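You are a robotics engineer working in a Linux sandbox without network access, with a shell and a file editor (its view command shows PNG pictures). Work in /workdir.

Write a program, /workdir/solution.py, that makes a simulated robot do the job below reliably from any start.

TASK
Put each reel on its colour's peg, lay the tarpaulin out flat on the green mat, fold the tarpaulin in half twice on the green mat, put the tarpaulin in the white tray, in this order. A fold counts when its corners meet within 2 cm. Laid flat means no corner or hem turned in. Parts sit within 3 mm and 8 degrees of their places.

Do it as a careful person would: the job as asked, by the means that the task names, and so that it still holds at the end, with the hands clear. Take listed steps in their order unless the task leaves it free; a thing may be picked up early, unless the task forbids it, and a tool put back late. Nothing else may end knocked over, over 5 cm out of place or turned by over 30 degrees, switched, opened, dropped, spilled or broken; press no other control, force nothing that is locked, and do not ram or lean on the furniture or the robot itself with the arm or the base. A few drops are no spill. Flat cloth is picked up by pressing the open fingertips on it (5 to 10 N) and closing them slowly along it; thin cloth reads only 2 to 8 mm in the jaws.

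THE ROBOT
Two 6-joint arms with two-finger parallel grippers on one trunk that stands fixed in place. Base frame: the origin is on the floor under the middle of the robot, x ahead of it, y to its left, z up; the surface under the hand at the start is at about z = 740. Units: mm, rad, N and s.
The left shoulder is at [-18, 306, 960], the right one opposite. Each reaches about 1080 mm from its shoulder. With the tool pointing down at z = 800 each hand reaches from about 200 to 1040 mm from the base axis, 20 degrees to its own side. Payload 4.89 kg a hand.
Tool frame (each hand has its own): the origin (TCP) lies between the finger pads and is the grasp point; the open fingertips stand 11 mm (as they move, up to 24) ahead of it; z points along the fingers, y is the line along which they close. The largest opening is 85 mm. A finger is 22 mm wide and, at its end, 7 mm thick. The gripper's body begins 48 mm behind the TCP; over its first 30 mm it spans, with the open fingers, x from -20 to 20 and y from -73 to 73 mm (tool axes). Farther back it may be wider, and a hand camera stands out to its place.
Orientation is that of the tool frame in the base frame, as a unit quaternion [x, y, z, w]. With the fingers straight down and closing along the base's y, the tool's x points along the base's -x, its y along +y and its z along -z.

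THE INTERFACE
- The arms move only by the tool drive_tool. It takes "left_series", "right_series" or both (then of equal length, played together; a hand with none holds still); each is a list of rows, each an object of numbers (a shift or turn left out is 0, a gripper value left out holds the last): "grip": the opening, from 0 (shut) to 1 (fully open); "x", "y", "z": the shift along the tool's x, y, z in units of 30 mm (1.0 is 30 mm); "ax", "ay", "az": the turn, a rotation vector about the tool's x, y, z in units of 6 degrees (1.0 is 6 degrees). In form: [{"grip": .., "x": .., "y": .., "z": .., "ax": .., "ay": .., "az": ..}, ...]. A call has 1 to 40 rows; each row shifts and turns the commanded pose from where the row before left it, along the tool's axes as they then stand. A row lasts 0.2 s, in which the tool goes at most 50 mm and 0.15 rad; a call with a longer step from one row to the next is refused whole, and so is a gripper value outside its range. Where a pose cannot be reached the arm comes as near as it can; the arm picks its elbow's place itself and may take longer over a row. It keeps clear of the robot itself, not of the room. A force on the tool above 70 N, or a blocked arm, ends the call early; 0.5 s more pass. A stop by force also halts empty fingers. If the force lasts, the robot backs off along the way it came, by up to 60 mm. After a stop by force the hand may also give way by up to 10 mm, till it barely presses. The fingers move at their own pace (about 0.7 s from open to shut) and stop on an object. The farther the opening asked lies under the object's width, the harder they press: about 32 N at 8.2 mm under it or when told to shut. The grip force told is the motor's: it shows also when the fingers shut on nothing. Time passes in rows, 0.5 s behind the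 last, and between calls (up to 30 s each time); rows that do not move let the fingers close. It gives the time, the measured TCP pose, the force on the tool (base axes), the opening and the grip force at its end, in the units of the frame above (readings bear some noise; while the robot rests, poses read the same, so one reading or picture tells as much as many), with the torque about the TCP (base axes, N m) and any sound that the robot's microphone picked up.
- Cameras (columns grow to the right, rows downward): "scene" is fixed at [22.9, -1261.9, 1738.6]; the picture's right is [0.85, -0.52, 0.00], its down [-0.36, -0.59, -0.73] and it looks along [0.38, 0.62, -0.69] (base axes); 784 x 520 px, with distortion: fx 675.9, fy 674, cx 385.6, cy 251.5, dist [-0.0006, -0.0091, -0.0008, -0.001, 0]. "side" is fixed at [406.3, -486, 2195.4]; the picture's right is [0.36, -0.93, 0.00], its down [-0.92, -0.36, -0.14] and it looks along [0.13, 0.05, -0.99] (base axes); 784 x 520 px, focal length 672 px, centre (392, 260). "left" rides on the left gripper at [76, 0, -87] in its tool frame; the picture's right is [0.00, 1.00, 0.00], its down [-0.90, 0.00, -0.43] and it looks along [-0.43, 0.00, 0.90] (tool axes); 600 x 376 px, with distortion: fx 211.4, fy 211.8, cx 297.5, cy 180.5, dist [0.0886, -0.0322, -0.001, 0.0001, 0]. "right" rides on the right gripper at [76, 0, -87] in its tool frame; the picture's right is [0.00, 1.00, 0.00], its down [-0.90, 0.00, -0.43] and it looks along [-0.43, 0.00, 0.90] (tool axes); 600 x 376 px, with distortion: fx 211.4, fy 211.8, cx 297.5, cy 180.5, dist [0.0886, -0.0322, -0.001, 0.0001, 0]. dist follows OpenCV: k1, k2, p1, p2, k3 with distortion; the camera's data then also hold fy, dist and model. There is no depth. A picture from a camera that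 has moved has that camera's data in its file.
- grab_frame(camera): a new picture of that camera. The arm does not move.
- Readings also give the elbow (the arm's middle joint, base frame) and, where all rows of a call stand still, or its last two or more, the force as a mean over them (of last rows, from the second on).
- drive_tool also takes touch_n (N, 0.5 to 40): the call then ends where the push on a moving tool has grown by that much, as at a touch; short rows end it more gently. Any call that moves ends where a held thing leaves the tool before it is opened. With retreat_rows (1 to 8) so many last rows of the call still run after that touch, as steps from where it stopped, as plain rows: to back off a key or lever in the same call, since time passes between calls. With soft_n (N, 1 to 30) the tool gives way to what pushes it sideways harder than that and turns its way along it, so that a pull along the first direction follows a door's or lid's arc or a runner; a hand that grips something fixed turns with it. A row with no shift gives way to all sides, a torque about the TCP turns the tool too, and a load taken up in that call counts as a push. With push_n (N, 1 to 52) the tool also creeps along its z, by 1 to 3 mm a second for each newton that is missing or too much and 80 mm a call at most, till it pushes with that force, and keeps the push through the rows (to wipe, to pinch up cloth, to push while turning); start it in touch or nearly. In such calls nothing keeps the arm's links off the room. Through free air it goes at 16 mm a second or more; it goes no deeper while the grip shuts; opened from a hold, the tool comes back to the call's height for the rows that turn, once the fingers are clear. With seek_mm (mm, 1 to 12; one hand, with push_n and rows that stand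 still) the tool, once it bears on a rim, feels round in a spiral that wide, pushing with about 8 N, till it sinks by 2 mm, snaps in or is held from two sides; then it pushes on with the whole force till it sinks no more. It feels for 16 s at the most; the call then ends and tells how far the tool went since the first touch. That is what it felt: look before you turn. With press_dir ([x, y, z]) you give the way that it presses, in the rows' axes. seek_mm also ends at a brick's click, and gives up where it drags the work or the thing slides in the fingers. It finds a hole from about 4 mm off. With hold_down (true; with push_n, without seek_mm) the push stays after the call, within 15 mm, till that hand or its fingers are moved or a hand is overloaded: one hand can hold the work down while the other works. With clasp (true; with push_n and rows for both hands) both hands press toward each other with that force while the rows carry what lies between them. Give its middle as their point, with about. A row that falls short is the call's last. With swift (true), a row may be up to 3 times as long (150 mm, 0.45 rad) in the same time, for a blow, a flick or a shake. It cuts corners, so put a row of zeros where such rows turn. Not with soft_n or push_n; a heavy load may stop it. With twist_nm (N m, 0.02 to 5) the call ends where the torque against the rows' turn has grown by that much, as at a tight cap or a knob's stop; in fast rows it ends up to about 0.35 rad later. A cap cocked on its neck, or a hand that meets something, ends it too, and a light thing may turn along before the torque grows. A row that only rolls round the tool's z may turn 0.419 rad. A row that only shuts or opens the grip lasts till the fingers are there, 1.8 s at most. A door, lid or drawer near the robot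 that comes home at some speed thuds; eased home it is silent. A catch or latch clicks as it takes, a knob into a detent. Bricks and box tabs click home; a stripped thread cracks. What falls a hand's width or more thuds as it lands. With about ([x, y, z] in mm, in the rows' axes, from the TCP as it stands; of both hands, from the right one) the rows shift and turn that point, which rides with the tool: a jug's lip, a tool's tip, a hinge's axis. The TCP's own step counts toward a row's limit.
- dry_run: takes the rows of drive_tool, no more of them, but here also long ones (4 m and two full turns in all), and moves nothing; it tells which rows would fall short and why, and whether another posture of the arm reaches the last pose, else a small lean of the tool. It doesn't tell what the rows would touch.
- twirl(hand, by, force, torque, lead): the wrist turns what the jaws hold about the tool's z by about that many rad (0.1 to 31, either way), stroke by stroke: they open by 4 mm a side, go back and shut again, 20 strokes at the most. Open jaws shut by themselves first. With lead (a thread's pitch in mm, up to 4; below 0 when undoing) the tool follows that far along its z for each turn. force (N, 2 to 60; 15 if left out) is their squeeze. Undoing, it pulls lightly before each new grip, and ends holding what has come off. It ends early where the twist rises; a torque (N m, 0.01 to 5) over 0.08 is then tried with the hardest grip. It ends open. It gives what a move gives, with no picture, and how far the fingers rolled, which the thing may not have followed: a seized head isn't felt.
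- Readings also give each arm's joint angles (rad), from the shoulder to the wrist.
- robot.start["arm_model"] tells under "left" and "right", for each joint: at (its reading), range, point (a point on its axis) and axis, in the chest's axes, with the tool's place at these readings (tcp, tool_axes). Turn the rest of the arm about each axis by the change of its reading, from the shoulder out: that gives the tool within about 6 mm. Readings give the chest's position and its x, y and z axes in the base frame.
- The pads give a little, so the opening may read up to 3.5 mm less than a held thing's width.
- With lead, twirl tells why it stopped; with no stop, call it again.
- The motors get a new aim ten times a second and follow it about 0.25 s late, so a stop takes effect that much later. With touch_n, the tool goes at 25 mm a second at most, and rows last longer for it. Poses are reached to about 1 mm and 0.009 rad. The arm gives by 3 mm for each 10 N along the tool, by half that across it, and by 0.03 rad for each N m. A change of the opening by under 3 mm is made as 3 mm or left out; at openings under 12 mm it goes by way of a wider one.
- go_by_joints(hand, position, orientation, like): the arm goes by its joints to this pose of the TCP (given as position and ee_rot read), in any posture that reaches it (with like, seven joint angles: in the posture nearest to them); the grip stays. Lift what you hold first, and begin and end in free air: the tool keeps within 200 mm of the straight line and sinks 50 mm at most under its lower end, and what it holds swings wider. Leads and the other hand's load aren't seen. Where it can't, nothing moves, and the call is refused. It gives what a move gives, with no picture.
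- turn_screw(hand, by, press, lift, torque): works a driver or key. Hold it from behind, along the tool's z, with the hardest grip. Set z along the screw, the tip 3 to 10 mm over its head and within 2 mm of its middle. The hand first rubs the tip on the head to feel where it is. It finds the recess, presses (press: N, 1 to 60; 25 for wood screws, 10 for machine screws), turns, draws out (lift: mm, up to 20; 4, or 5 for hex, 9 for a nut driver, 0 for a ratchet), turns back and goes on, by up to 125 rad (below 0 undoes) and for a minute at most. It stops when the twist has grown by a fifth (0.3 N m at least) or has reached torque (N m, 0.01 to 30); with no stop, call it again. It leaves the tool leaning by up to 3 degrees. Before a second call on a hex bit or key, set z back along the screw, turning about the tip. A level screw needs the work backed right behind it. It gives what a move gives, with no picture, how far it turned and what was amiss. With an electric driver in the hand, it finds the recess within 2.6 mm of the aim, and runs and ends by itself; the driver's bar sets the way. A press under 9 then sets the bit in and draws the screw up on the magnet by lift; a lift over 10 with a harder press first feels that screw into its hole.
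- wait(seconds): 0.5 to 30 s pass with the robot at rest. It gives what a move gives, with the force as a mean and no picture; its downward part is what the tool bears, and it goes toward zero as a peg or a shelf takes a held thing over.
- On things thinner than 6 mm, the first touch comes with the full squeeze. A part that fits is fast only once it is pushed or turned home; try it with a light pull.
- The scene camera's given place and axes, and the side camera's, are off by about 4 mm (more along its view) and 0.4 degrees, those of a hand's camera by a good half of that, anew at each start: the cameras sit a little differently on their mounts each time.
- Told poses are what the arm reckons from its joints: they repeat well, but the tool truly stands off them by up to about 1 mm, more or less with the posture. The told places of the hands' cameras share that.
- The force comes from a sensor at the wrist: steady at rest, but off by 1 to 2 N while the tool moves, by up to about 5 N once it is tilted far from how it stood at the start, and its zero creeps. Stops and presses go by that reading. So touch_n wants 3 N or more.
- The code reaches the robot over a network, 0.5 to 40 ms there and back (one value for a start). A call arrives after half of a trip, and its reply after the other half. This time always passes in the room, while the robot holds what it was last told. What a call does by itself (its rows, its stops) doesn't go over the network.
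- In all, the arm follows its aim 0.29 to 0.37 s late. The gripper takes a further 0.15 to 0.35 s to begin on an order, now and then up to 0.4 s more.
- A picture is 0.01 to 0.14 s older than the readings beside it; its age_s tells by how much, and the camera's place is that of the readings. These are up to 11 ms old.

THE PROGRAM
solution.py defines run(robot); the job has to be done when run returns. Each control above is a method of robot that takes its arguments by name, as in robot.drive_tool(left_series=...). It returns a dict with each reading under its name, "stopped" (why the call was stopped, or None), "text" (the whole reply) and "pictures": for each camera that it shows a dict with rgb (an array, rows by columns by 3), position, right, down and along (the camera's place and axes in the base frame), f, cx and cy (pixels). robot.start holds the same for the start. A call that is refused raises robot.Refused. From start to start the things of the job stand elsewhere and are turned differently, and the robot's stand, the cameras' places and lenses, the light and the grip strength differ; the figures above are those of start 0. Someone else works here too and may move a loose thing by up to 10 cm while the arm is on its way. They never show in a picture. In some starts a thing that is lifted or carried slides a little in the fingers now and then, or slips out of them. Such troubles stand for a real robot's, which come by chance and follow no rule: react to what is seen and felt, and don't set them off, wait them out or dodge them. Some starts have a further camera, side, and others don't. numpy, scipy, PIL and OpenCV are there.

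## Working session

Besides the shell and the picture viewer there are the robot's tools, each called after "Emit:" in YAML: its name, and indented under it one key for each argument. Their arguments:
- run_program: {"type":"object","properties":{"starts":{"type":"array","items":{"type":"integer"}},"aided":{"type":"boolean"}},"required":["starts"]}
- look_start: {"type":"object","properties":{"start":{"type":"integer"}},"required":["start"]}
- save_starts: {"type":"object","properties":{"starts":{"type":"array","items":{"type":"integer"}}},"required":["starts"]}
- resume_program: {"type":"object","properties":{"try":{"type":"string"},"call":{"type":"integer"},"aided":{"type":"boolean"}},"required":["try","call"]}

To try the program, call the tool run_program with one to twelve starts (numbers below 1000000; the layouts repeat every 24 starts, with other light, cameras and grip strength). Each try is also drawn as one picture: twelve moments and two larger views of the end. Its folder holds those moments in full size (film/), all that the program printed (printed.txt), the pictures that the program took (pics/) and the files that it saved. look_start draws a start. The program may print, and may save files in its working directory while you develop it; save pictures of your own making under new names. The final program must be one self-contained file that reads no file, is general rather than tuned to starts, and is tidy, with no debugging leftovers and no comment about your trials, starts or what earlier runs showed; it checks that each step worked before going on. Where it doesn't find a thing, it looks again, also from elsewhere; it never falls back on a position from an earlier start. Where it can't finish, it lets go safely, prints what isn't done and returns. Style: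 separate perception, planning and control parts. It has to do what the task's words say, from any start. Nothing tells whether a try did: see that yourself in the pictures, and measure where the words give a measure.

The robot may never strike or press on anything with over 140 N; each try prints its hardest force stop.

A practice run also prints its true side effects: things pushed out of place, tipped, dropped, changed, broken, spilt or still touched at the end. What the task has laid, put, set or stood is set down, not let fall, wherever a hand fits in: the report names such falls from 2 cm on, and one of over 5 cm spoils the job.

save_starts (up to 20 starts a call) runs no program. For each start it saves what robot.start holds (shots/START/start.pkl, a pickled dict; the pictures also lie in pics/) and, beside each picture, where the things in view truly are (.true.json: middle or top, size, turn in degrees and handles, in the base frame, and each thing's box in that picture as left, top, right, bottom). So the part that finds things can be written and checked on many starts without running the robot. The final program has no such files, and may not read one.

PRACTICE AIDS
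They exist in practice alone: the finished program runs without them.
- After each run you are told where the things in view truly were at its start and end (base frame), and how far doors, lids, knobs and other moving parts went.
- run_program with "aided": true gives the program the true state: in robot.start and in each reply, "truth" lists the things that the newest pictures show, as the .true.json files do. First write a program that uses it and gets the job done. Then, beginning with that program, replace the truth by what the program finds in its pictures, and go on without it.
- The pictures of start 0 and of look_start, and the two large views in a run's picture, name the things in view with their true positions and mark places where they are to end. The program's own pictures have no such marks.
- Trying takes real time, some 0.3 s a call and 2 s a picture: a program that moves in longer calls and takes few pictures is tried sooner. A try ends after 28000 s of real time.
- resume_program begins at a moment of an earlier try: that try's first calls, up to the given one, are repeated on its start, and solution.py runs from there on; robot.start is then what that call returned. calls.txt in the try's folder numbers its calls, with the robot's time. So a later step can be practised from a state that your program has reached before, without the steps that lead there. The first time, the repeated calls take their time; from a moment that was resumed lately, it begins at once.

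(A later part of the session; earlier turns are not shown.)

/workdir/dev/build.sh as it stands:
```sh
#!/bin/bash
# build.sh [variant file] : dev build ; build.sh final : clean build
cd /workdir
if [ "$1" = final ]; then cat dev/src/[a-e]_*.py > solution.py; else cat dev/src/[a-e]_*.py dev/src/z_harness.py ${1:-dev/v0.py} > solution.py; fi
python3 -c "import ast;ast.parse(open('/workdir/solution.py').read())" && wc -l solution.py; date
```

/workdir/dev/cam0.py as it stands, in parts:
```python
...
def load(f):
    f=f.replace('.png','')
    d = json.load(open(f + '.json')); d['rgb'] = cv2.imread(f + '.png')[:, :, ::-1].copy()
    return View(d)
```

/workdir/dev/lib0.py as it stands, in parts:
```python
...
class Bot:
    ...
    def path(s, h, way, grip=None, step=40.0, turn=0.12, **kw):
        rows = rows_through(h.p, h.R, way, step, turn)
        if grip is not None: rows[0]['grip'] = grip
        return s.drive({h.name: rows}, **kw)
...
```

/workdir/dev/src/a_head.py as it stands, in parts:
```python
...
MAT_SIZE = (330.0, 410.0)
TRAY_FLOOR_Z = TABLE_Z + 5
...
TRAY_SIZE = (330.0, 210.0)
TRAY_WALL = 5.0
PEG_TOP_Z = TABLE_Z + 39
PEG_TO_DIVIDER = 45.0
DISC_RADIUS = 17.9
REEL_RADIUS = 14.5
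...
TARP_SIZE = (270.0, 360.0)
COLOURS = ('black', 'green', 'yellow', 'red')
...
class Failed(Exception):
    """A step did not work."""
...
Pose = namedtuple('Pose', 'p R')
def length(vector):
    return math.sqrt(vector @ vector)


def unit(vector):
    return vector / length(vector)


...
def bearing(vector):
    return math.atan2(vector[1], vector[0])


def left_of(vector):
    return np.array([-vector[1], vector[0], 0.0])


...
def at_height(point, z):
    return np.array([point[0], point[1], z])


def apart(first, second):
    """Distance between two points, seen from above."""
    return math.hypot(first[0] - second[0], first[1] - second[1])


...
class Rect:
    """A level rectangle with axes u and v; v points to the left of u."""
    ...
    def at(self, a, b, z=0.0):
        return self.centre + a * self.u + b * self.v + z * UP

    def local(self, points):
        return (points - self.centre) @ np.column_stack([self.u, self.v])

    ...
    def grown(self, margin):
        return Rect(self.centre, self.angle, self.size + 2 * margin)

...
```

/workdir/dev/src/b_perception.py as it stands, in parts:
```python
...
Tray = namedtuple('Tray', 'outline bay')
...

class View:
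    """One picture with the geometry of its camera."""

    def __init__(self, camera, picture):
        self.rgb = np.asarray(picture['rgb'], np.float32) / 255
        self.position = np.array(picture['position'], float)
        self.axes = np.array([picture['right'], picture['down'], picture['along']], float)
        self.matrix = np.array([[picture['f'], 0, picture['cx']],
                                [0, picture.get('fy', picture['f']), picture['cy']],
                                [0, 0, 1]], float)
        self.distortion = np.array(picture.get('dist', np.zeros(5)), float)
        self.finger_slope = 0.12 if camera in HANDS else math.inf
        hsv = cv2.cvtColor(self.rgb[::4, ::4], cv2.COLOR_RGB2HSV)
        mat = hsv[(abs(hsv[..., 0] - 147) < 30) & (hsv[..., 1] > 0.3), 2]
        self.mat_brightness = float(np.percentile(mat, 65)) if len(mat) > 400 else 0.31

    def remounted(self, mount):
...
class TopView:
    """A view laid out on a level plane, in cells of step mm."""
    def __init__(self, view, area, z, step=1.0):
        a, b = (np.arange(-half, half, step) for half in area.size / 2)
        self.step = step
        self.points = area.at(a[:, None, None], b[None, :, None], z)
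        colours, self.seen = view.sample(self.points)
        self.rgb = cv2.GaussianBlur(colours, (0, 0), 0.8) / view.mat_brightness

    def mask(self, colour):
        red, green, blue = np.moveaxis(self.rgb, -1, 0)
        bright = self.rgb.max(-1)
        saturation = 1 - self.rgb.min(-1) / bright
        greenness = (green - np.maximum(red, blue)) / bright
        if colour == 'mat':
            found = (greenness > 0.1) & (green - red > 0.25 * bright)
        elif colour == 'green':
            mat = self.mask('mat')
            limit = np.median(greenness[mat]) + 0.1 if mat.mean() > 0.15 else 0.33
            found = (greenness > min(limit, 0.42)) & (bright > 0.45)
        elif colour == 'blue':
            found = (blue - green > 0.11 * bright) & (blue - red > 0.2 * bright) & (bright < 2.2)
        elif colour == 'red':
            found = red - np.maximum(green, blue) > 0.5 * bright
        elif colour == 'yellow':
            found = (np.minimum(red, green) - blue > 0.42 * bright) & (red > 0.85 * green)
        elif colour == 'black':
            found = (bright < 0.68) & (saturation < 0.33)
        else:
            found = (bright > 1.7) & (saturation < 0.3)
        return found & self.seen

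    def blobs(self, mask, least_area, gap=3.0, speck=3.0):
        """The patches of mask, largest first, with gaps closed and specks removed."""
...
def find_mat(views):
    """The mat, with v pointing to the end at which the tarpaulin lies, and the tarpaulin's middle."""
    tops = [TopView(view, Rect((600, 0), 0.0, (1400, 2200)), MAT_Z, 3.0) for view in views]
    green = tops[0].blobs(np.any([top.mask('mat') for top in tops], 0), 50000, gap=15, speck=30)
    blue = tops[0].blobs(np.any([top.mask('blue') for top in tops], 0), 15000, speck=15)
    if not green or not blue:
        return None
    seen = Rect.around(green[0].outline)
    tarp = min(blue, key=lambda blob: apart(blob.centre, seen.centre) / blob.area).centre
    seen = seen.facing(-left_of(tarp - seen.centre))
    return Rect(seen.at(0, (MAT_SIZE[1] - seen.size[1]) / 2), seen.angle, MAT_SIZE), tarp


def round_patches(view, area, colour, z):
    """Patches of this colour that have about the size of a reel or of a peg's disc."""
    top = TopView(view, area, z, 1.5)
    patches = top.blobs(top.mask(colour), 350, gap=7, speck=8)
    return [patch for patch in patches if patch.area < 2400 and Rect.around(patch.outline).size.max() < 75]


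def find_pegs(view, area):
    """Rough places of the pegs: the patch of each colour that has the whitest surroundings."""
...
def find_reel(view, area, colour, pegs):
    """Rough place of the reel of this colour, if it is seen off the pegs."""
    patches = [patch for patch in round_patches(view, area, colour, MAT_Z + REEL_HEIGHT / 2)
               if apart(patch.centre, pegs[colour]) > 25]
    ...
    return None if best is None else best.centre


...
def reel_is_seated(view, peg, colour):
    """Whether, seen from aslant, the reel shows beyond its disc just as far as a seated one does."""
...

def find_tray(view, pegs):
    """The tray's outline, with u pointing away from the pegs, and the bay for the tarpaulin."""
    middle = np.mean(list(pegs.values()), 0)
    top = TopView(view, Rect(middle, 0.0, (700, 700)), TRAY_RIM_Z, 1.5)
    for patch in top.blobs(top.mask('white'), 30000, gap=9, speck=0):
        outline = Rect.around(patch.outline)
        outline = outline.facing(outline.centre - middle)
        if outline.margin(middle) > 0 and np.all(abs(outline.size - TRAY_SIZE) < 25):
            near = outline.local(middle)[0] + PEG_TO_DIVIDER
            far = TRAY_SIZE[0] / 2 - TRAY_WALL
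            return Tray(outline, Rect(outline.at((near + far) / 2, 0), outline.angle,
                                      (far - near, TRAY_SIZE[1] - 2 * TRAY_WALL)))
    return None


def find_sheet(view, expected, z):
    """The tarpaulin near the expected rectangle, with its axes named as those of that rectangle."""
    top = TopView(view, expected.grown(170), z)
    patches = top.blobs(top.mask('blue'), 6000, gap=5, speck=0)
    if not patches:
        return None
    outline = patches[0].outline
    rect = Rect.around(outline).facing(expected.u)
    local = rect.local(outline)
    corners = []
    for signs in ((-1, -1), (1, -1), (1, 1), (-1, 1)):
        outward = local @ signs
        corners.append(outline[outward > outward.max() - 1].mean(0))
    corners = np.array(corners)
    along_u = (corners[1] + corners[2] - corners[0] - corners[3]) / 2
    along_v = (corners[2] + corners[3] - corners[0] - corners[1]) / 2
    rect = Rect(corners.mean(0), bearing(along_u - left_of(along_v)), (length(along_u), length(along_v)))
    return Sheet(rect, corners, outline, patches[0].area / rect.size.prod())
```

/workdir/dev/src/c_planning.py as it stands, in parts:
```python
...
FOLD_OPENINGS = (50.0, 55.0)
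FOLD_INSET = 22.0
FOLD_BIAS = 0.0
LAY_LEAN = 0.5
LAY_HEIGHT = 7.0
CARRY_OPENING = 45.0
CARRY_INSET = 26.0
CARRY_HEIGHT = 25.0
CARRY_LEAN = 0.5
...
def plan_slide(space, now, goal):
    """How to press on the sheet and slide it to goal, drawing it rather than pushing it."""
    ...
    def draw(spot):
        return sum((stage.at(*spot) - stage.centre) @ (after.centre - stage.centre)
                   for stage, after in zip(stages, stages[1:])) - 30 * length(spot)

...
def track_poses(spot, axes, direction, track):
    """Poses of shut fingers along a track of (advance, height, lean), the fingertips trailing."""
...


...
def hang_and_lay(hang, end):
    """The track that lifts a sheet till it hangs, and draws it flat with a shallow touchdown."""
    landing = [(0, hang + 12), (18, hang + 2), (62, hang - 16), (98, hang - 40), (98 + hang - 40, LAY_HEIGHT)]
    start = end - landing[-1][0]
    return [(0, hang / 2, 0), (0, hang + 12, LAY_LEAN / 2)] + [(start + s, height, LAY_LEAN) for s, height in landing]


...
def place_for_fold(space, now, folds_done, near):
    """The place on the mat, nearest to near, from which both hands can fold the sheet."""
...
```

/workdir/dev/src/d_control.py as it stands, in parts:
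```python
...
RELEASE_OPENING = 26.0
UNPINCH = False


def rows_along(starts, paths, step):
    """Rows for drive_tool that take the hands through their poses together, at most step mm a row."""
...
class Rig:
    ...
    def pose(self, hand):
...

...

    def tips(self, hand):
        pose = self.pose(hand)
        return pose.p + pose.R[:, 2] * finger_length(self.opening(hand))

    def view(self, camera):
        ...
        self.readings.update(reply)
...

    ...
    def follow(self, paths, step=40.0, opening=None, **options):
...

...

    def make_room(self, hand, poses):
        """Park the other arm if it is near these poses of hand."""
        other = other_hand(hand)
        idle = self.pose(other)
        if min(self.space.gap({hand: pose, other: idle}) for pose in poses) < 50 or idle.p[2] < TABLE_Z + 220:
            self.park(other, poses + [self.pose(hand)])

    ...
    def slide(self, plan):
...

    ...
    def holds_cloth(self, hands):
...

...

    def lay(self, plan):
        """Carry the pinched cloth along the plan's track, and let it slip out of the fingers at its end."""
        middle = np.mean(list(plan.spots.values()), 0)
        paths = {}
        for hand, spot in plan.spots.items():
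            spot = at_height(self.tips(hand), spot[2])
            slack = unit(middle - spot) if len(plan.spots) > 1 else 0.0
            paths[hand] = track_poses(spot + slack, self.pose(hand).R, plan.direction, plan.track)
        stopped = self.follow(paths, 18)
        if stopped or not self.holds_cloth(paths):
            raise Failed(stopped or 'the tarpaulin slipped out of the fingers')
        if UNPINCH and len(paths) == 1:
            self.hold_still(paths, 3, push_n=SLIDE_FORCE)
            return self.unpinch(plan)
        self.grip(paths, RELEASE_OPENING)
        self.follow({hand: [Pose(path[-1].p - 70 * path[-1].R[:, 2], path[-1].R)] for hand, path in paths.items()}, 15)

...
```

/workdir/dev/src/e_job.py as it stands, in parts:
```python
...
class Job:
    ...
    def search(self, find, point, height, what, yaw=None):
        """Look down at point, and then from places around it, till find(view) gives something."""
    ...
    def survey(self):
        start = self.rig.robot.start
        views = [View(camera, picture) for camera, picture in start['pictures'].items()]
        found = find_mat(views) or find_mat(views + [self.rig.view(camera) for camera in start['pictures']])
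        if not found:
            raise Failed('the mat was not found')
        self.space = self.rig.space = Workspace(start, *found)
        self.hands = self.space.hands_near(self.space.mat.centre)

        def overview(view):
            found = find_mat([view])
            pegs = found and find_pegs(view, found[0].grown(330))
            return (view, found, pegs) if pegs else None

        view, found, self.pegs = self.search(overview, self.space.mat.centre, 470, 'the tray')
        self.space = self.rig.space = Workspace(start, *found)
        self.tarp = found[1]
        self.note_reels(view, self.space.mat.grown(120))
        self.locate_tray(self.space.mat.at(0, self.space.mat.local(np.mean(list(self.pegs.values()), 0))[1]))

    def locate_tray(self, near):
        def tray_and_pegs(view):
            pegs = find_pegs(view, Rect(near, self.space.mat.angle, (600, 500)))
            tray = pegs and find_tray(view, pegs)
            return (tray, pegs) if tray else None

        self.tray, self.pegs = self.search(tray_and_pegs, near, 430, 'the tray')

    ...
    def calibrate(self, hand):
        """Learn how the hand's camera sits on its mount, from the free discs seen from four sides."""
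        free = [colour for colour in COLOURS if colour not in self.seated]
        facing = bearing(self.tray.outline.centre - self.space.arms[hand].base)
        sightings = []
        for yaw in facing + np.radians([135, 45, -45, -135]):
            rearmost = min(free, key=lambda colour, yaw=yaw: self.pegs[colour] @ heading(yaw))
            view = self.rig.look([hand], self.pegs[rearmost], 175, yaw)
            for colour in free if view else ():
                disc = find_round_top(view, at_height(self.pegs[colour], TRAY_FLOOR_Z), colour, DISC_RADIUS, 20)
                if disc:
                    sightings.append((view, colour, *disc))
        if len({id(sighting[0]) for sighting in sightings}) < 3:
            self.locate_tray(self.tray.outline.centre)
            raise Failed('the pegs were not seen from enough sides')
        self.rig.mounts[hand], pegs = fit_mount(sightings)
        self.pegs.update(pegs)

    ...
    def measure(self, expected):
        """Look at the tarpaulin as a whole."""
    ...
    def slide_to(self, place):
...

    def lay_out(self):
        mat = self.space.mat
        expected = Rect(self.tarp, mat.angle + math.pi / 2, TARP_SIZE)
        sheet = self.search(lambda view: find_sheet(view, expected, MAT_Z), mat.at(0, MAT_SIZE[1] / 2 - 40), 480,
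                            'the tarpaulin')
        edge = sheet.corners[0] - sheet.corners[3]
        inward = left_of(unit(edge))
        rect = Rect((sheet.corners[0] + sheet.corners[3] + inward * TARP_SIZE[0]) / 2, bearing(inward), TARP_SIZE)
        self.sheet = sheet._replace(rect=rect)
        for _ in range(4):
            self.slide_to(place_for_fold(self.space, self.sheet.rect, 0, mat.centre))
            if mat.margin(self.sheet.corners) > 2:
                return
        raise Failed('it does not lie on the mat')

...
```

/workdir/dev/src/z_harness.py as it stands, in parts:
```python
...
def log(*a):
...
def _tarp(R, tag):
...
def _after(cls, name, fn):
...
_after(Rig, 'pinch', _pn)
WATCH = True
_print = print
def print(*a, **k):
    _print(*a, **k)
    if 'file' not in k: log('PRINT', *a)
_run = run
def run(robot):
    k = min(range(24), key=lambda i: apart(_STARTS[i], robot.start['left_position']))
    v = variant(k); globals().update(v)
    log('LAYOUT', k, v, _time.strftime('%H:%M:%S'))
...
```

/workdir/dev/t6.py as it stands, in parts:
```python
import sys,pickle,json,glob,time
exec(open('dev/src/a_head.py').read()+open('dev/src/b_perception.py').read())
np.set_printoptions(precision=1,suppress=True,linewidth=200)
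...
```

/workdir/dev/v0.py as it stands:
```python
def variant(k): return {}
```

View /workdir/dev/o.jpg

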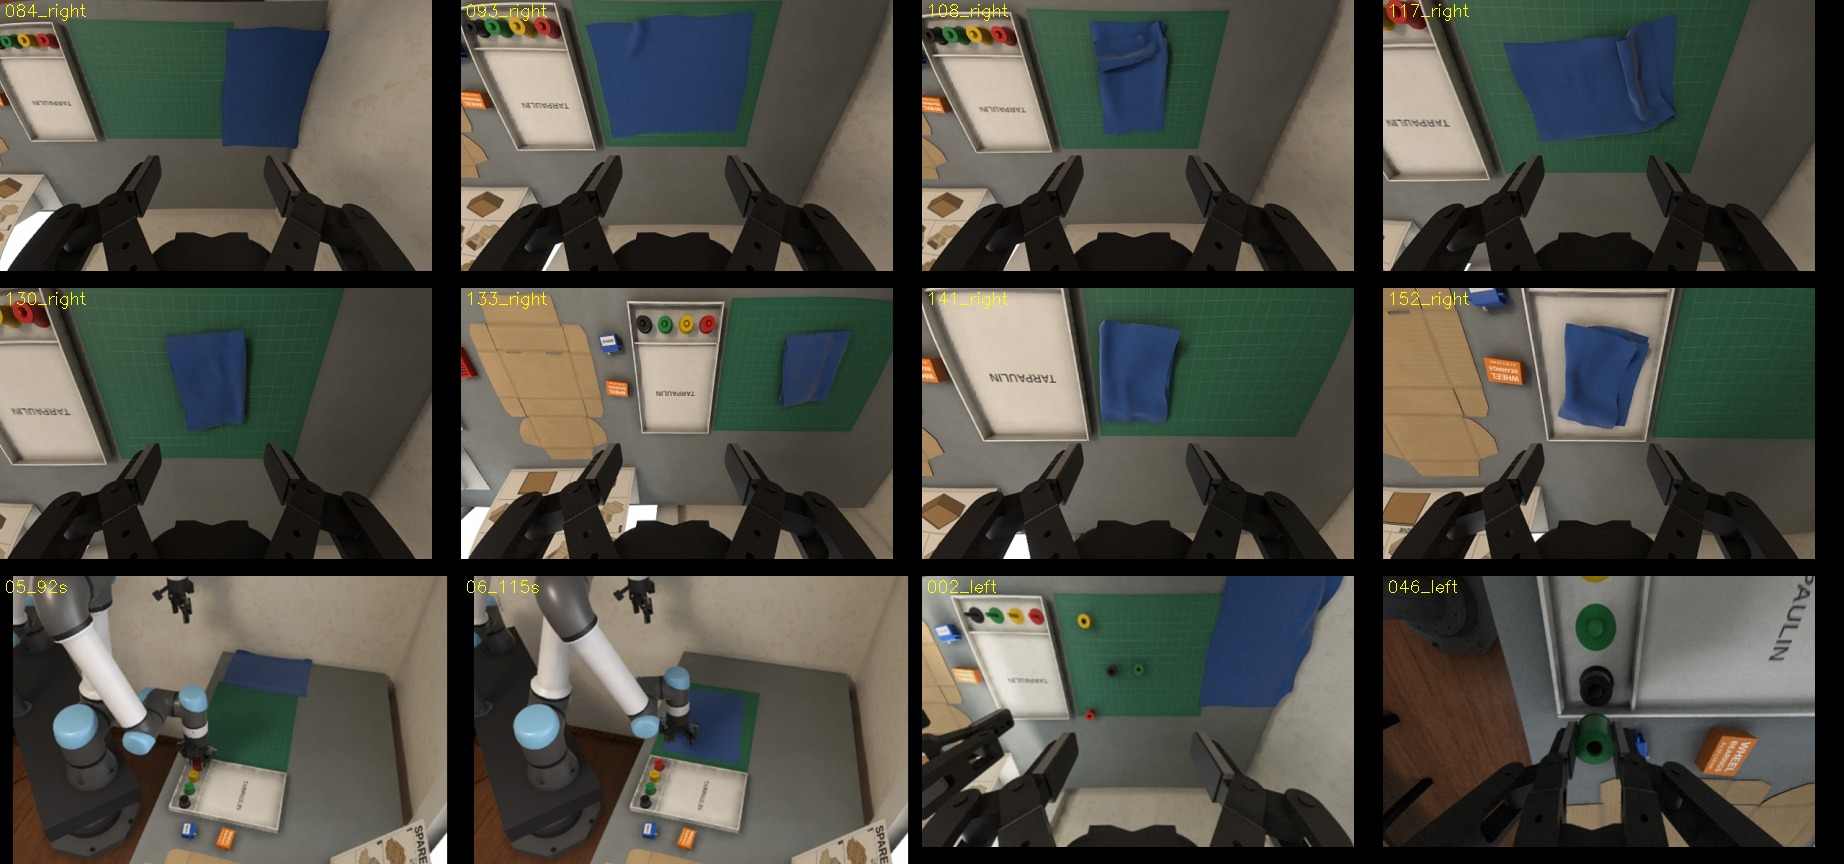

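```bash
cd /workdir; cat > dev/lp.py <<'EOF'
import sys,pickle,json,glob,time,os
exec(''.join(open(f).read() for f in sorted(glob.glob('/workdir/dev/src/[a-e]_*.py'))))
np.set_printoptions(precision=2,suppress=True,linewidth=200)
def pic(f):
    f=f.replace('.png',''); d=json.load(open(f+'.json')); d['rgb']=cv2.imread(f+'.png')[:,:,::-1].copy()
    return View(f.split('_')[-1],d)
def show(ims,cols=None,name='dev/o.jpg'):
    ims=[np.uint8(np.clip(i if i.ndim==3 else np.repeat(i[...,None],3,2),0,1)*255)[:,:,::-1] for i in map(np.float32,ims)]
    h=max(i.shape[0] for i in ims); w=max(i.shape[1] for i in ims)
    ims=[cv2.copyMakeBorder(i,0,h-i.shape[0]+2,0,w-i.shape[1]+2,0) for i in ims]; cols=cols or len(ims)
    while len(ims)%cols: ims.append(np.zeros_like(ims[0]))
    cv2.imwrite('/workdir/'+name,np.vstack([np.hstack(ims[i:i+cols]) for i in range(0,len(ims),cols)]),[1,92])
EOF
cat > dev/t8.py <<'EOF'
exec(open('dev/lp.py').read())
ims=[]
for f in sorted(glob.glob('runs/013_start14/pics/*left.png'))[1:]:
    v=pic(f); m=find_mat([v]); print(f,v.mat_brightness,m and m[0].centre)
    if not m: continue
    for c in COLOURS: print('  ',c,[(p.centre[:2].round(),p.area,round(float(p.surround),2)) for p in round_patches(v,m[0].grown(330),c,749)])
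    t=TopView(v,Rect((560,-195),0,(400,300)),749,1.0)
    if len(ims)<6: ims+=[t.rgb/3,np.dstack([t.mask('red')|t.mask('yellow')|t.mask('black'),t.mask('green')|t.mask('yellow'),t.mask('black')]),t.mask('white')]
show(ims)
fs=sorted(glob.glob('runs/013_start11/pics/*left.png'))
for f in fs[7:14]:
    v=pic(f)
    for c,peg in (('black',[690.3,-168.5,745]),('green',[690.2,-119.6,745])):
        peg=np.array(peg); away = unit(at_height(peg - view.position, 0.0)) if 0 else unit(at_height(peg-v.position,0))
        t=TopView(v,Rect(peg+away*9.5,bearing(away),(4,12)),771)
        print(f[-12:],c,round(v.position[2]),round(apart(peg,v.position)),t.seen.mean(),t.mask(c).mean(),t.rgb.mean((0,1)))
EOF
python3 dev/t8.py
```

```text
runs/013_start14/pics/002_left.png 0.3333333432674408 [558.5 131.    0. ]
   black [(array([571.,  56.]), np.float64(882.0), 0.51), (array([ 439., -273.]), np.float64(787.5), 1.87)]
   green [(array([567., 136.]), np.float64(1086.75), 0.42), (array([ 438., -224.]), np.float64(839.25), 2.0)]
   yellow [(array([446.,  -6.]), np.float64(1008.0), 0.64), (array([ 438., -175.]), np.float64(875.25), 1.93)]
   red [(array([723., -30.]), np.float64(909.0), 0.75), (array([ 438., -125.]), np.float64(832.5), 1.91)]
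runs/013_start14/pics/006_left.png 0.3490196168422699 None
runs/013_start14/pics/009_left.png 0.3607843220233917 [557. 134.   0.]
   black [(array([571.,  64.]), np.float64(987.75), 0.45), (array([ 438., -271.]), np.float64(744.75), 1.76)]
   green [(array([567., 146.]), np.float64(1289.25), 0.45), (array([ 438., -222.]), np.float64(816.75), 1.75)]
   yellow [(array([447.,   5.]), np.float64(1057.5), 0.48), (array([ 438., -173.]), np.float64(850.5), 1.63)]
   red [(array([ 438., -124.]), np.float64(828.0), 1.54)]
runs/013_start14/pics/011_left.png 0.32156863808631897 None
runs/013_start14/pics/013_left.png 0.3176470696926117 None
runs/013_start14/pics/015_left.png 0.3529411852359772 [549.5 134.    0. ]
   black [(array([571.,  64.]), np.float64(947.25), 0.46), (array([ 438., -271.]), np.float64(724.5), 1.73)]
   green [(array([568., 146.]), np.float64(1363.5), 0.45), (array([ 438., -222.]), np.float64(751.5), 1.74)]
   yellow [(array([449.,   6.]), np.float64(1116.0), 0.51), (array([ 438., -173.]), np.float64(814.5), 1.64)]
   red [(array([ 438., -124.]), np.float64(792.0), 1.52)]
018_left.png black 924 144 1.0 0.125 [0.9  0.91 0.89]
018_left.png green 924 95 1.0 0.0 [2.53 2.56 2.53]
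021_left.png black 912 337 0.0 0.0 [0.36 0.39 0.37]
021_left.png green 912 293 0.0 0.0 [0.36 0.39 0.37]
028_left.png black 907 1 1.0 1.0 [0.37 0.38 0.4 ]
028_left.png green 907 48 1.0 0.0 [1.9  1.92 1.87]
036_left.png black 914 75 1.0 1.0 [0.27 0.28 0.29]
036_left.png green 914 124 0.0 0.0 [1.35 1.38 0.86]
039_left.png black 914 408 0.0 0.0 [0. 0. 0.]
039_left.png green 914 360 0.0 0.0 [0. 0. 0.]
046_left.png black 903 50 1.0 1.0 [0.14 0.14 0.15]
046_left.png green 903 1 1.0 0.9583333333333334 [0.26 0.78 0.41]
054_left.png black 914 125 0.0 0.0 [0.49 0.49 0.52]
054_left.png green 914 76 1.0 0.25 [0.53 1.31 0.77]
```

View /workdir/dev/o.jpg

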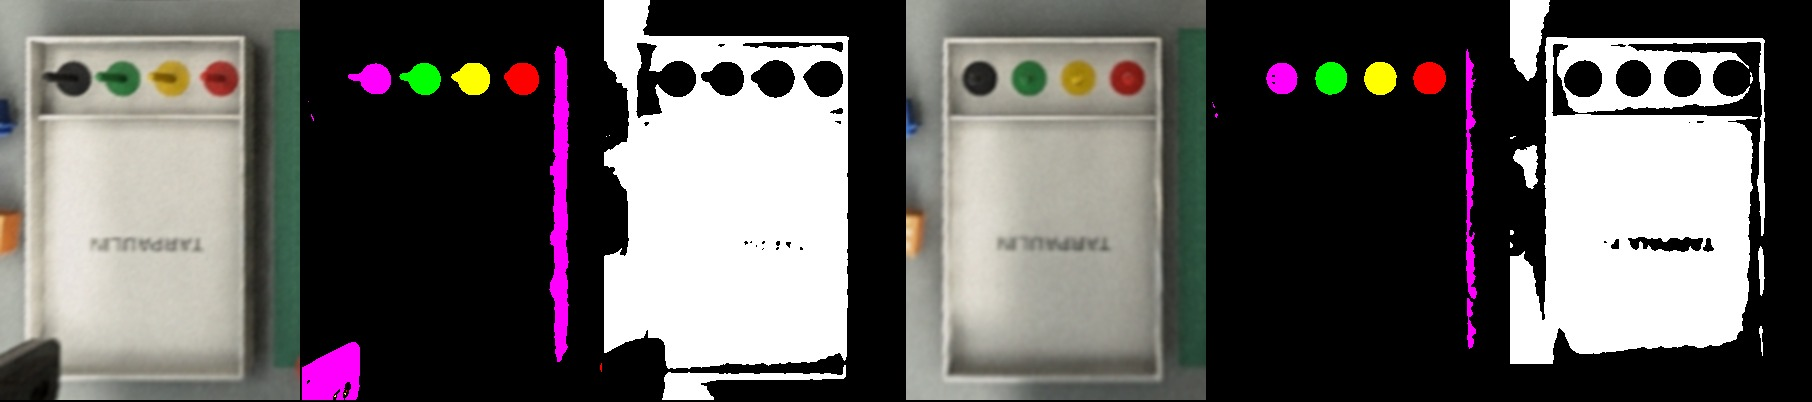

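```bash
cd /workdir; python3 - <<'EOF'
import re
def sub(f,a,b,cnt=1):
    s=open(f).read(); assert a in s,(f,a); open(f,'w').write(s.replace(a,b,cnt))
P='dev/src/b_perception.py'
sub(P,'''        hsv = cv2.cvtColor(self.rgb[::4, ::4], cv2.COLOR_RGB2HSV)
        mat = hsv[(abs(hsv[..., 0] - 147) < 30) & (hsv[..., 1] > 0.3), 2]
        self.mat_brightness = float(np.percentile(mat, 65)) if len(mat) > 400 else 0.31
''','''        coarse = cv2.resize(self.rgb, None, fx=0.25, fy=0.25, interpolation=cv2.INTER_AREA) + 1e-3
        mat = coarse[greenness(coarse) > 0.12]
        self.mat_brightness = float(np.percentile(mat[:, 1], 65)) if len(mat) > 400 else 0.31
        self.mat_greenness = float(np.median(greenness(mat))) if len(mat) > 400 else 0.28
''')
sub(P,'''class View:
''','''def greenness(rgb):
    return (rgb[..., 1] - np.maximum(rgb[..., 0], rgb[..., 2])) / rgb.max(-1)


class View:
''')
sub(P,'''        self.step = step
''','''        self.step = step
        self.mat_greenness = view.mat_greenness
''')
sub(P,'''        greenness = (green - np.maximum(red, blue)) / bright
        if colour == 'mat':
            found = (greenness > 0.1) & (green - red > 0.25 * bright)
        elif colour == 'green':
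            mat = self.mask('mat')
            limit = np.median(greenness[mat]) + 0.1 if mat.mean() > 0.15 else 0.33
            found = (greenness > min(limit, 0.42)) & (bright > 0.45)
''','''        if colour == 'green':
            found = (greenness(self.rgb) > 0.12) & (green - red > 0.27 * bright) & (bright > 0.3)
        elif colour == 'vivid green':
            found = (greenness(self.rgb) > self.mat_greenness + 0.1) & (bright > 0.45)
''')
sub(P,'''        elif colour == 'black':
            found = (bright < 0.68) & (saturation < 0.33)
        else:
            found = (bright > 1.7) & (saturation < 0.3)
''','''        else:
            found = (bright < 0.68) & (saturation < 0.33)
''')
sub(P,"top.mask('mat')","top.mask('green')")
sub(P,'''    return Rect(seen.at(0, (MAT_SIZE[1] - seen.size[1]) / 2), seen.angle, MAT_SIZE), tarp
''','''    a, b = seen.local(green[0].outline).T
    near, far = (np.median(a[side * a > seen.size[0] / 2 - 25]) for side in (-1, 1))
    end = np.median(b[b < 25 - seen.size[1] / 2])
    return Rect(seen.at((near + far) / 2, end + MAT_SIZE[1] / 2), seen.angle, MAT_SIZE), tarp
''')
sub(P,'''    patches = top.blobs(top.mask(colour), 350, gap=7, speck=8)
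''','''    shades = ('vivid green', 'green') if colour == 'green' else (colour,)
    patches = [patch for shade in shades for patch in top.blobs(top.mask(shade), 350, gap=7, speck=8)]
''')
s=open(P).read()
i=s.index('def find_tray('); j=s.index('def find_sheet(')
s=s[:i]+'''def find_tray(view, pegs):
    """The tray, which extends from the row of pegs to the side that is white."""
    places = np.array([at_height(place, 0.0) for place in pegs.values()])
    middle = places.mean(0)
    row = np.linalg.svd(places - middle)[2][0]

    def whiteness(way):
        top = TopView(view, Rect(middle + 100 * way, bearing(way), (80, 140)), TRAY_FLOOR_Z, 4.0)
        return np.median(top.rgb[top.seen].min(-1)) if top.seen.any() else 0.0

    way = max((left_of(row), -left_of(row)), key=whiteness)
    if whiteness(way) < 1.2:
        return None
    return Tray(Rect(middle + PEGS_TO_TRAY * way, bearing(way), TRAY_SIZE),
                Rect(middle + PEGS_TO_BAY * way, bearing(way), BAY_SIZE))


'''+s[j:]
open(P,'w').write(s)
A='dev/src/a_head.py'
sub(A,'TRAY_WALL = 5.0\n','BAY_SIZE = (240.0, 198.0)\n')
sub(A,'PEG_TO_DIVIDER = 45.0\n','PEGS_TO_TRAY = 125.0\nPEGS_TO_BAY = 163.0\n')
J='dev/src/e_job.py'
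sub(J,'''            pegs = found and find_pegs(view, found[0].grown(330))
            return (view, found, pegs) if pegs else None

        view, found, self.pegs = self.search(overview, self.space.mat.centre, 470, 'the tray')
''','''            pegs = found and find_pegs(view, found[0].grown(330))
            tray = pegs and find_tray(view, pegs)
            return (view, found, pegs, tray) if tray else None

        self.rig.make_room(self.hands[0], [self.rig.pose(self.hands[0])], 400)
        view, found, self.pegs, self.tray = self.search(overview, self.space.mat.centre, 470, 'the tray')
''')
sub(J,'''        self.locate_tray(self.space.mat.at(0, self.space.mat.local(np.mean(list(self.pegs.values()), 0))[1]))
''','')
sub(J,'''    def locate_tray(self, near):
''','''    def locate_tray(self):
        near = self.tray.outline.at(-70, 0)

''')
sub(J,'self.locate_tray(self.tray.outline.centre)','self.locate_tray()',9)
sub(J,"self.search(tray_and_pegs, near, 430, 'the tray')","self.search(tray_and_pegs, near, 340, 'the tray')")
sub(J,'''        for _ in range(4):
            self.slide_to(place_for_fold(self.space, self.sheet.rect, 0, mat.centre))
''','''        if TWO_STEP:
            self.rig.slide(plan_slide(self.space, rect, Rect(mat.at(25, 20), rect.angle, TARP_SIZE)))
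            self.measure(Rect(mat.at(25, 20), rect.angle, TARP_SIZE))
        for _ in range(4):
            self.slide_to(place_for_fold(self.space, self.sheet.rect, 0, mat.centre))
''')
C='dev/src/c_planning.py'
sub(C,"for stage, after in zip(stages, stages[1:])) - 30 * length(spot)","for stage, after in zip(stages, stages[1:])) - (30 + CENTRE_WEIGHT * abs(goal.angle - now.angle)) * length(spot)")
sub(C,"FOLD_BIAS = 0.0\n","FOLD_BIAS = 0.0\nTWO_STEP = False\nCENTRE_WEIGHT = 60\nHANG_LEAN = 0.0\n")
sub(C,'''    return [(0, hang / 2, 0), (0, hang + 12, LAY_LEAN / 2)] + [(start + s, height, LAY_LEAN) for s, height in landing]
''','''    leans = [HANG_LEAN] * 4 + [LAY_LEAN]
    return [(0, hang / 3, 0), (0, hang + 12, HANG_LEAN / 2)] + [(start + s, height, lean) for (s, height), lean in zip(landing, leans)]
''')
D='dev/src/d_control.py'
sub(D,"UNPINCH = False\n","UNPINCH = False\nTENSION = 2.5\nLAY_STEP = 18\n")
sub(D,"def make_room(self, hand, poses):","def make_room(self, hand, poses, room=50):")
sub(D,"for pose in poses) < 50 or idle","for pose in poses) < room or idle")
s=open(D).read()
i=s.index('    def lay(self, plan):'); j=s.index('        if UNPINCH and')
s=s[:i]+'''    def tauten(self, spots):
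        """Move the hands apart till the cloth between them is taut; returns the shift of each."""
        middle = np.mean(list(spots.values()), 0)
        outward = {hand: unit(spot - middle) for hand, spot in spots.items()}
        starts = {hand: self.pose(hand) for hand in spots}
        shift = 0.0
        while shift < 7 and -np.mean([self.force(hand) @ way for hand, way in outward.items()]) < TENSION:
            shift += 1.0
            self.follow({hand: [Pose(start.p + shift * outward[hand], start.R)] for hand, start in starts.items()})
        return {hand: shift * way for hand, way in outward.items()}

    def carry(self, paths):
        stopped = self.follow(paths, LAY_STEP)
        if stopped or not self.holds_cloth(paths):
            raise Failed(stopped or 'the tarpaulin slipped out of the fingers')

    def lay(self, plan):
        """Carry the pinched cloth along the plan's track, and let it slip out of the fingers at its end."""
        paths = {hand: track_poses(at_height(self.tips(hand), spot[2]), self.pose(hand).R, plan.direction, plan.track)
                 for hand, spot in plan.spots.items()}
        if len(paths) > 1:
            self.carry({hand: path[:1] for hand, path in paths.items()})
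            shifts = self.tauten(plan.spots)
            paths = {hand: [Pose(pose.p + shifts[hand], pose.R) for pose in path] for hand, path in paths.items()}
            self.carry({hand: path[1:3] for hand, path in paths.items()})
            self.carry({hand: path[3:] for hand, path in paths.items()})
        else:
            self.carry(paths)
'''+s[j:]
s=s.replace('''    def tips(self, hand):''','''    def force(self, hand):
        return np.array(self.readings[f'{hand}_force'], float)

    def tips(self, hand):''')
open(D,'w').write(s)
H='dev/src/z_harness.py'
sub(H,"WATCH = True\n",'''WATCH = True
def _cr(rig, r, paths):
    if not WATCH: return
    if len(paths) > 1 and len(paths['left']) == 1: return
    if len(paths) > 1 and len(paths['left']) == 2: rig.view('left'); rig.view('right')
    rig.view('side' if 'side' in rig.robot.start['pictures'] and len(paths) == 1 else 'scene'); _tarp(rig.robot, 'hang' if len(next(iter(paths.values()))) == 2 else 'down')
_after(Rig, 'carry', _cr)
_after(Rig, 'tauten', lambda rig, r, spots: log('TAUT', length(r['left']), rig.force('left'), rig.force('right')))
''')
EOF
cat > dev/t8.py <<'EOF'
exec(open('dev/lp.py').read())
for f in ['runs/013_start14/pics/002_left.png','runs/013_start11/pics/002_left.png','runs/013_start0/pics/002_right.png','runs/013_start0/pics/133_right.png']:
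    if not os.path.exists(f): print('no',f); continue
    v=pic(f); m=find_mat([v]); 
    if not m: m=(Rect((636,-438),-.785,MAT_SIZE),)
    p=find_pegs(v,m[0].grown(330)); t=find_tray(v,p)
    print(f,v.mat_brightness,v.mat_greenness,m[0].centre,t.bay.centre,math.degrees(t.bay.angle),[find_reel(v,m[0].grown(120),c,p) for c in COLOURS])
print(reel_is_seated(pic('runs/013_start11/pics/054_left.png'),np.array([690.2,-119.6,745]),'green'))
EOF
python3 dev/t8.py
cat > dev/v1.py <<'EOF'
def variant(k):
    L = [0, 1, 3, 4, 7, 8, 10, 11, 14, 18, 22, 23]
    i = L.index(k)
    v = dict(TWO_STEP=i % 2 == 0, CENTRE_WEIGHT=60, TENSION=[2.5, 2.5, 1.0][i % 3], LAY_LEAN=[0.5, 0.5, 0.0, 0.25][(i // 2) % 4], FOLD_OPENINGS=(50., [50., 60.][i // 6]))
    v.update([dict(), dict(UNPINCH=True, CARRY_LEAN=0.0), dict(CARRY_INSET=10.), dict(CARRY_HEIGHT=12.)][i // 3])
    return v
EOF
dev/build.sh dev/v1.py
```

```text
runs/013_start14/pics/002_left.png 0.33604902029037476 0.2529945969581604 [558.5 134.    0. ] [ 601.43 -198.84    0.  ] 0.07160240660581234 [array([569.74,  56.66, 755.  ]), array([565.57, 135.87, 755.  ]), array([445.91,  -4.15, 755.  ]), array([719.44, -27.93, 755.  ])]
runs/013_start11/pics/002_left.png 0.26867157220840454 0.21468904614448547 [807.5 233.    0. ] [ 850.31 -101.58    0.  ] -0.016330413491606684 [array([819.42, 141.28, 755.  ]), array([768.35, 231.97, 755.  ]), array([831.17,  47.01, 755.  ]), array([861.39, 223.86, 755.  ])]
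runs/013_start0/pics/002_right.png 0.32992157340049744 0.2747342586517334 [ 636.77 -442.04    0.  ] [ 432.41 -706.81    0.  ] -45.19659257105372 [array([ 486.51, -448.1 ,  755.  ]), array([ 609.04, -325.44,  755.  ]), array([ 541.38, -537.03,  755.  ]), array([ 609.39, -628.46,  755.  ])]
runs/013_start0/pics/133_right.png 0.30982351303100586 0.28950703144073486 [ 634.46 -446.54    0.  ] [ 431.56 -709.78    0.  ] -44.92047930474496 [None, None, None, None]
True
1280 solution.py
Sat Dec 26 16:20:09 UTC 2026
```

```bash
cd /workdir; ls; ls dev dev/src; wc -l dev/src/* solution.py; cat dev/build.sh; cat dev/v1.py; ls runs
```

```text
dev
pics
runs
shots
solution.py
start0
dev:
build.sh
cam0.py
crop.py
e1.py
e10.py
e2.py
e3.py
e4.py
e5.py
e6.py
e7.py
e8.py
e9.py
last.sh
lib0.py
lp.py
m_scene0.jpg
m_scene1.jpg
m_side0.jpg
m_side1.jpg
mo.py
mont.py
o.jpg
o2.jpg
show.sh
src
summ.py
t1.py
t2.py
t3.py
t4.py
t5.py
t6.py
t7.py
t8.py
v0.py
v1.py
zoom.py

dev/src:
a_head.py
b_perception.py
c_planning.py
d_control.py
e_job.py
z_harness.py
   162 dev/src/a_head.py
   258 dev/src/b_perception.py
   294 dev/src/c_planning.py
   232 dev/src/d_control.py
   248 dev/src/e_job.py
    80 dev/src/z_harness.py
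  1280 solution.py
  2554 total
#!/bin/bash
# build.sh [variant file] : dev build ; build.sh final : clean build
cd /workdir
if [ "$1" = final ]; then cat dev/src/[a-e]_*.py > solution.py; else cat dev/src/[a-e]_*.py dev/src/z_harness.py ${1:-dev/v0.py} > solution.py; fi
python3 -c "import ast;ast.parse(open('/workdir/solution.py').read())" && wc -l solution.py; date
def variant(k):
    L = [0, 1, 3, 4, 7, 8, 10, 11, 14, 18, 22, 23]
    i = L.index(k)
    v = dict(TWO_STEP=i % 2 == 0, CENTRE_WEIGHT=60, TENSION=[2.5, 2.5, 1.0][i % 3], LAY_LEAN=[0.5, 0.5, 0.0, 0.25][(i // 2) % 4], FOLD_OPENINGS=(50., [50., 60.][i // 6]))
    v.update([dict(), dict(UNPINCH=True, CARRY_LEAN=0.0), dict(CARRY_INSET=10.), dict(CARRY_HEIGHT=12.)][i // 3])
    return v
003_start4
004_start4
005_start4
006_start4
007_start4
008_start4
009_start4
010_start4
011_start4
012_start4
013_start0
013_start11
013_start14
```

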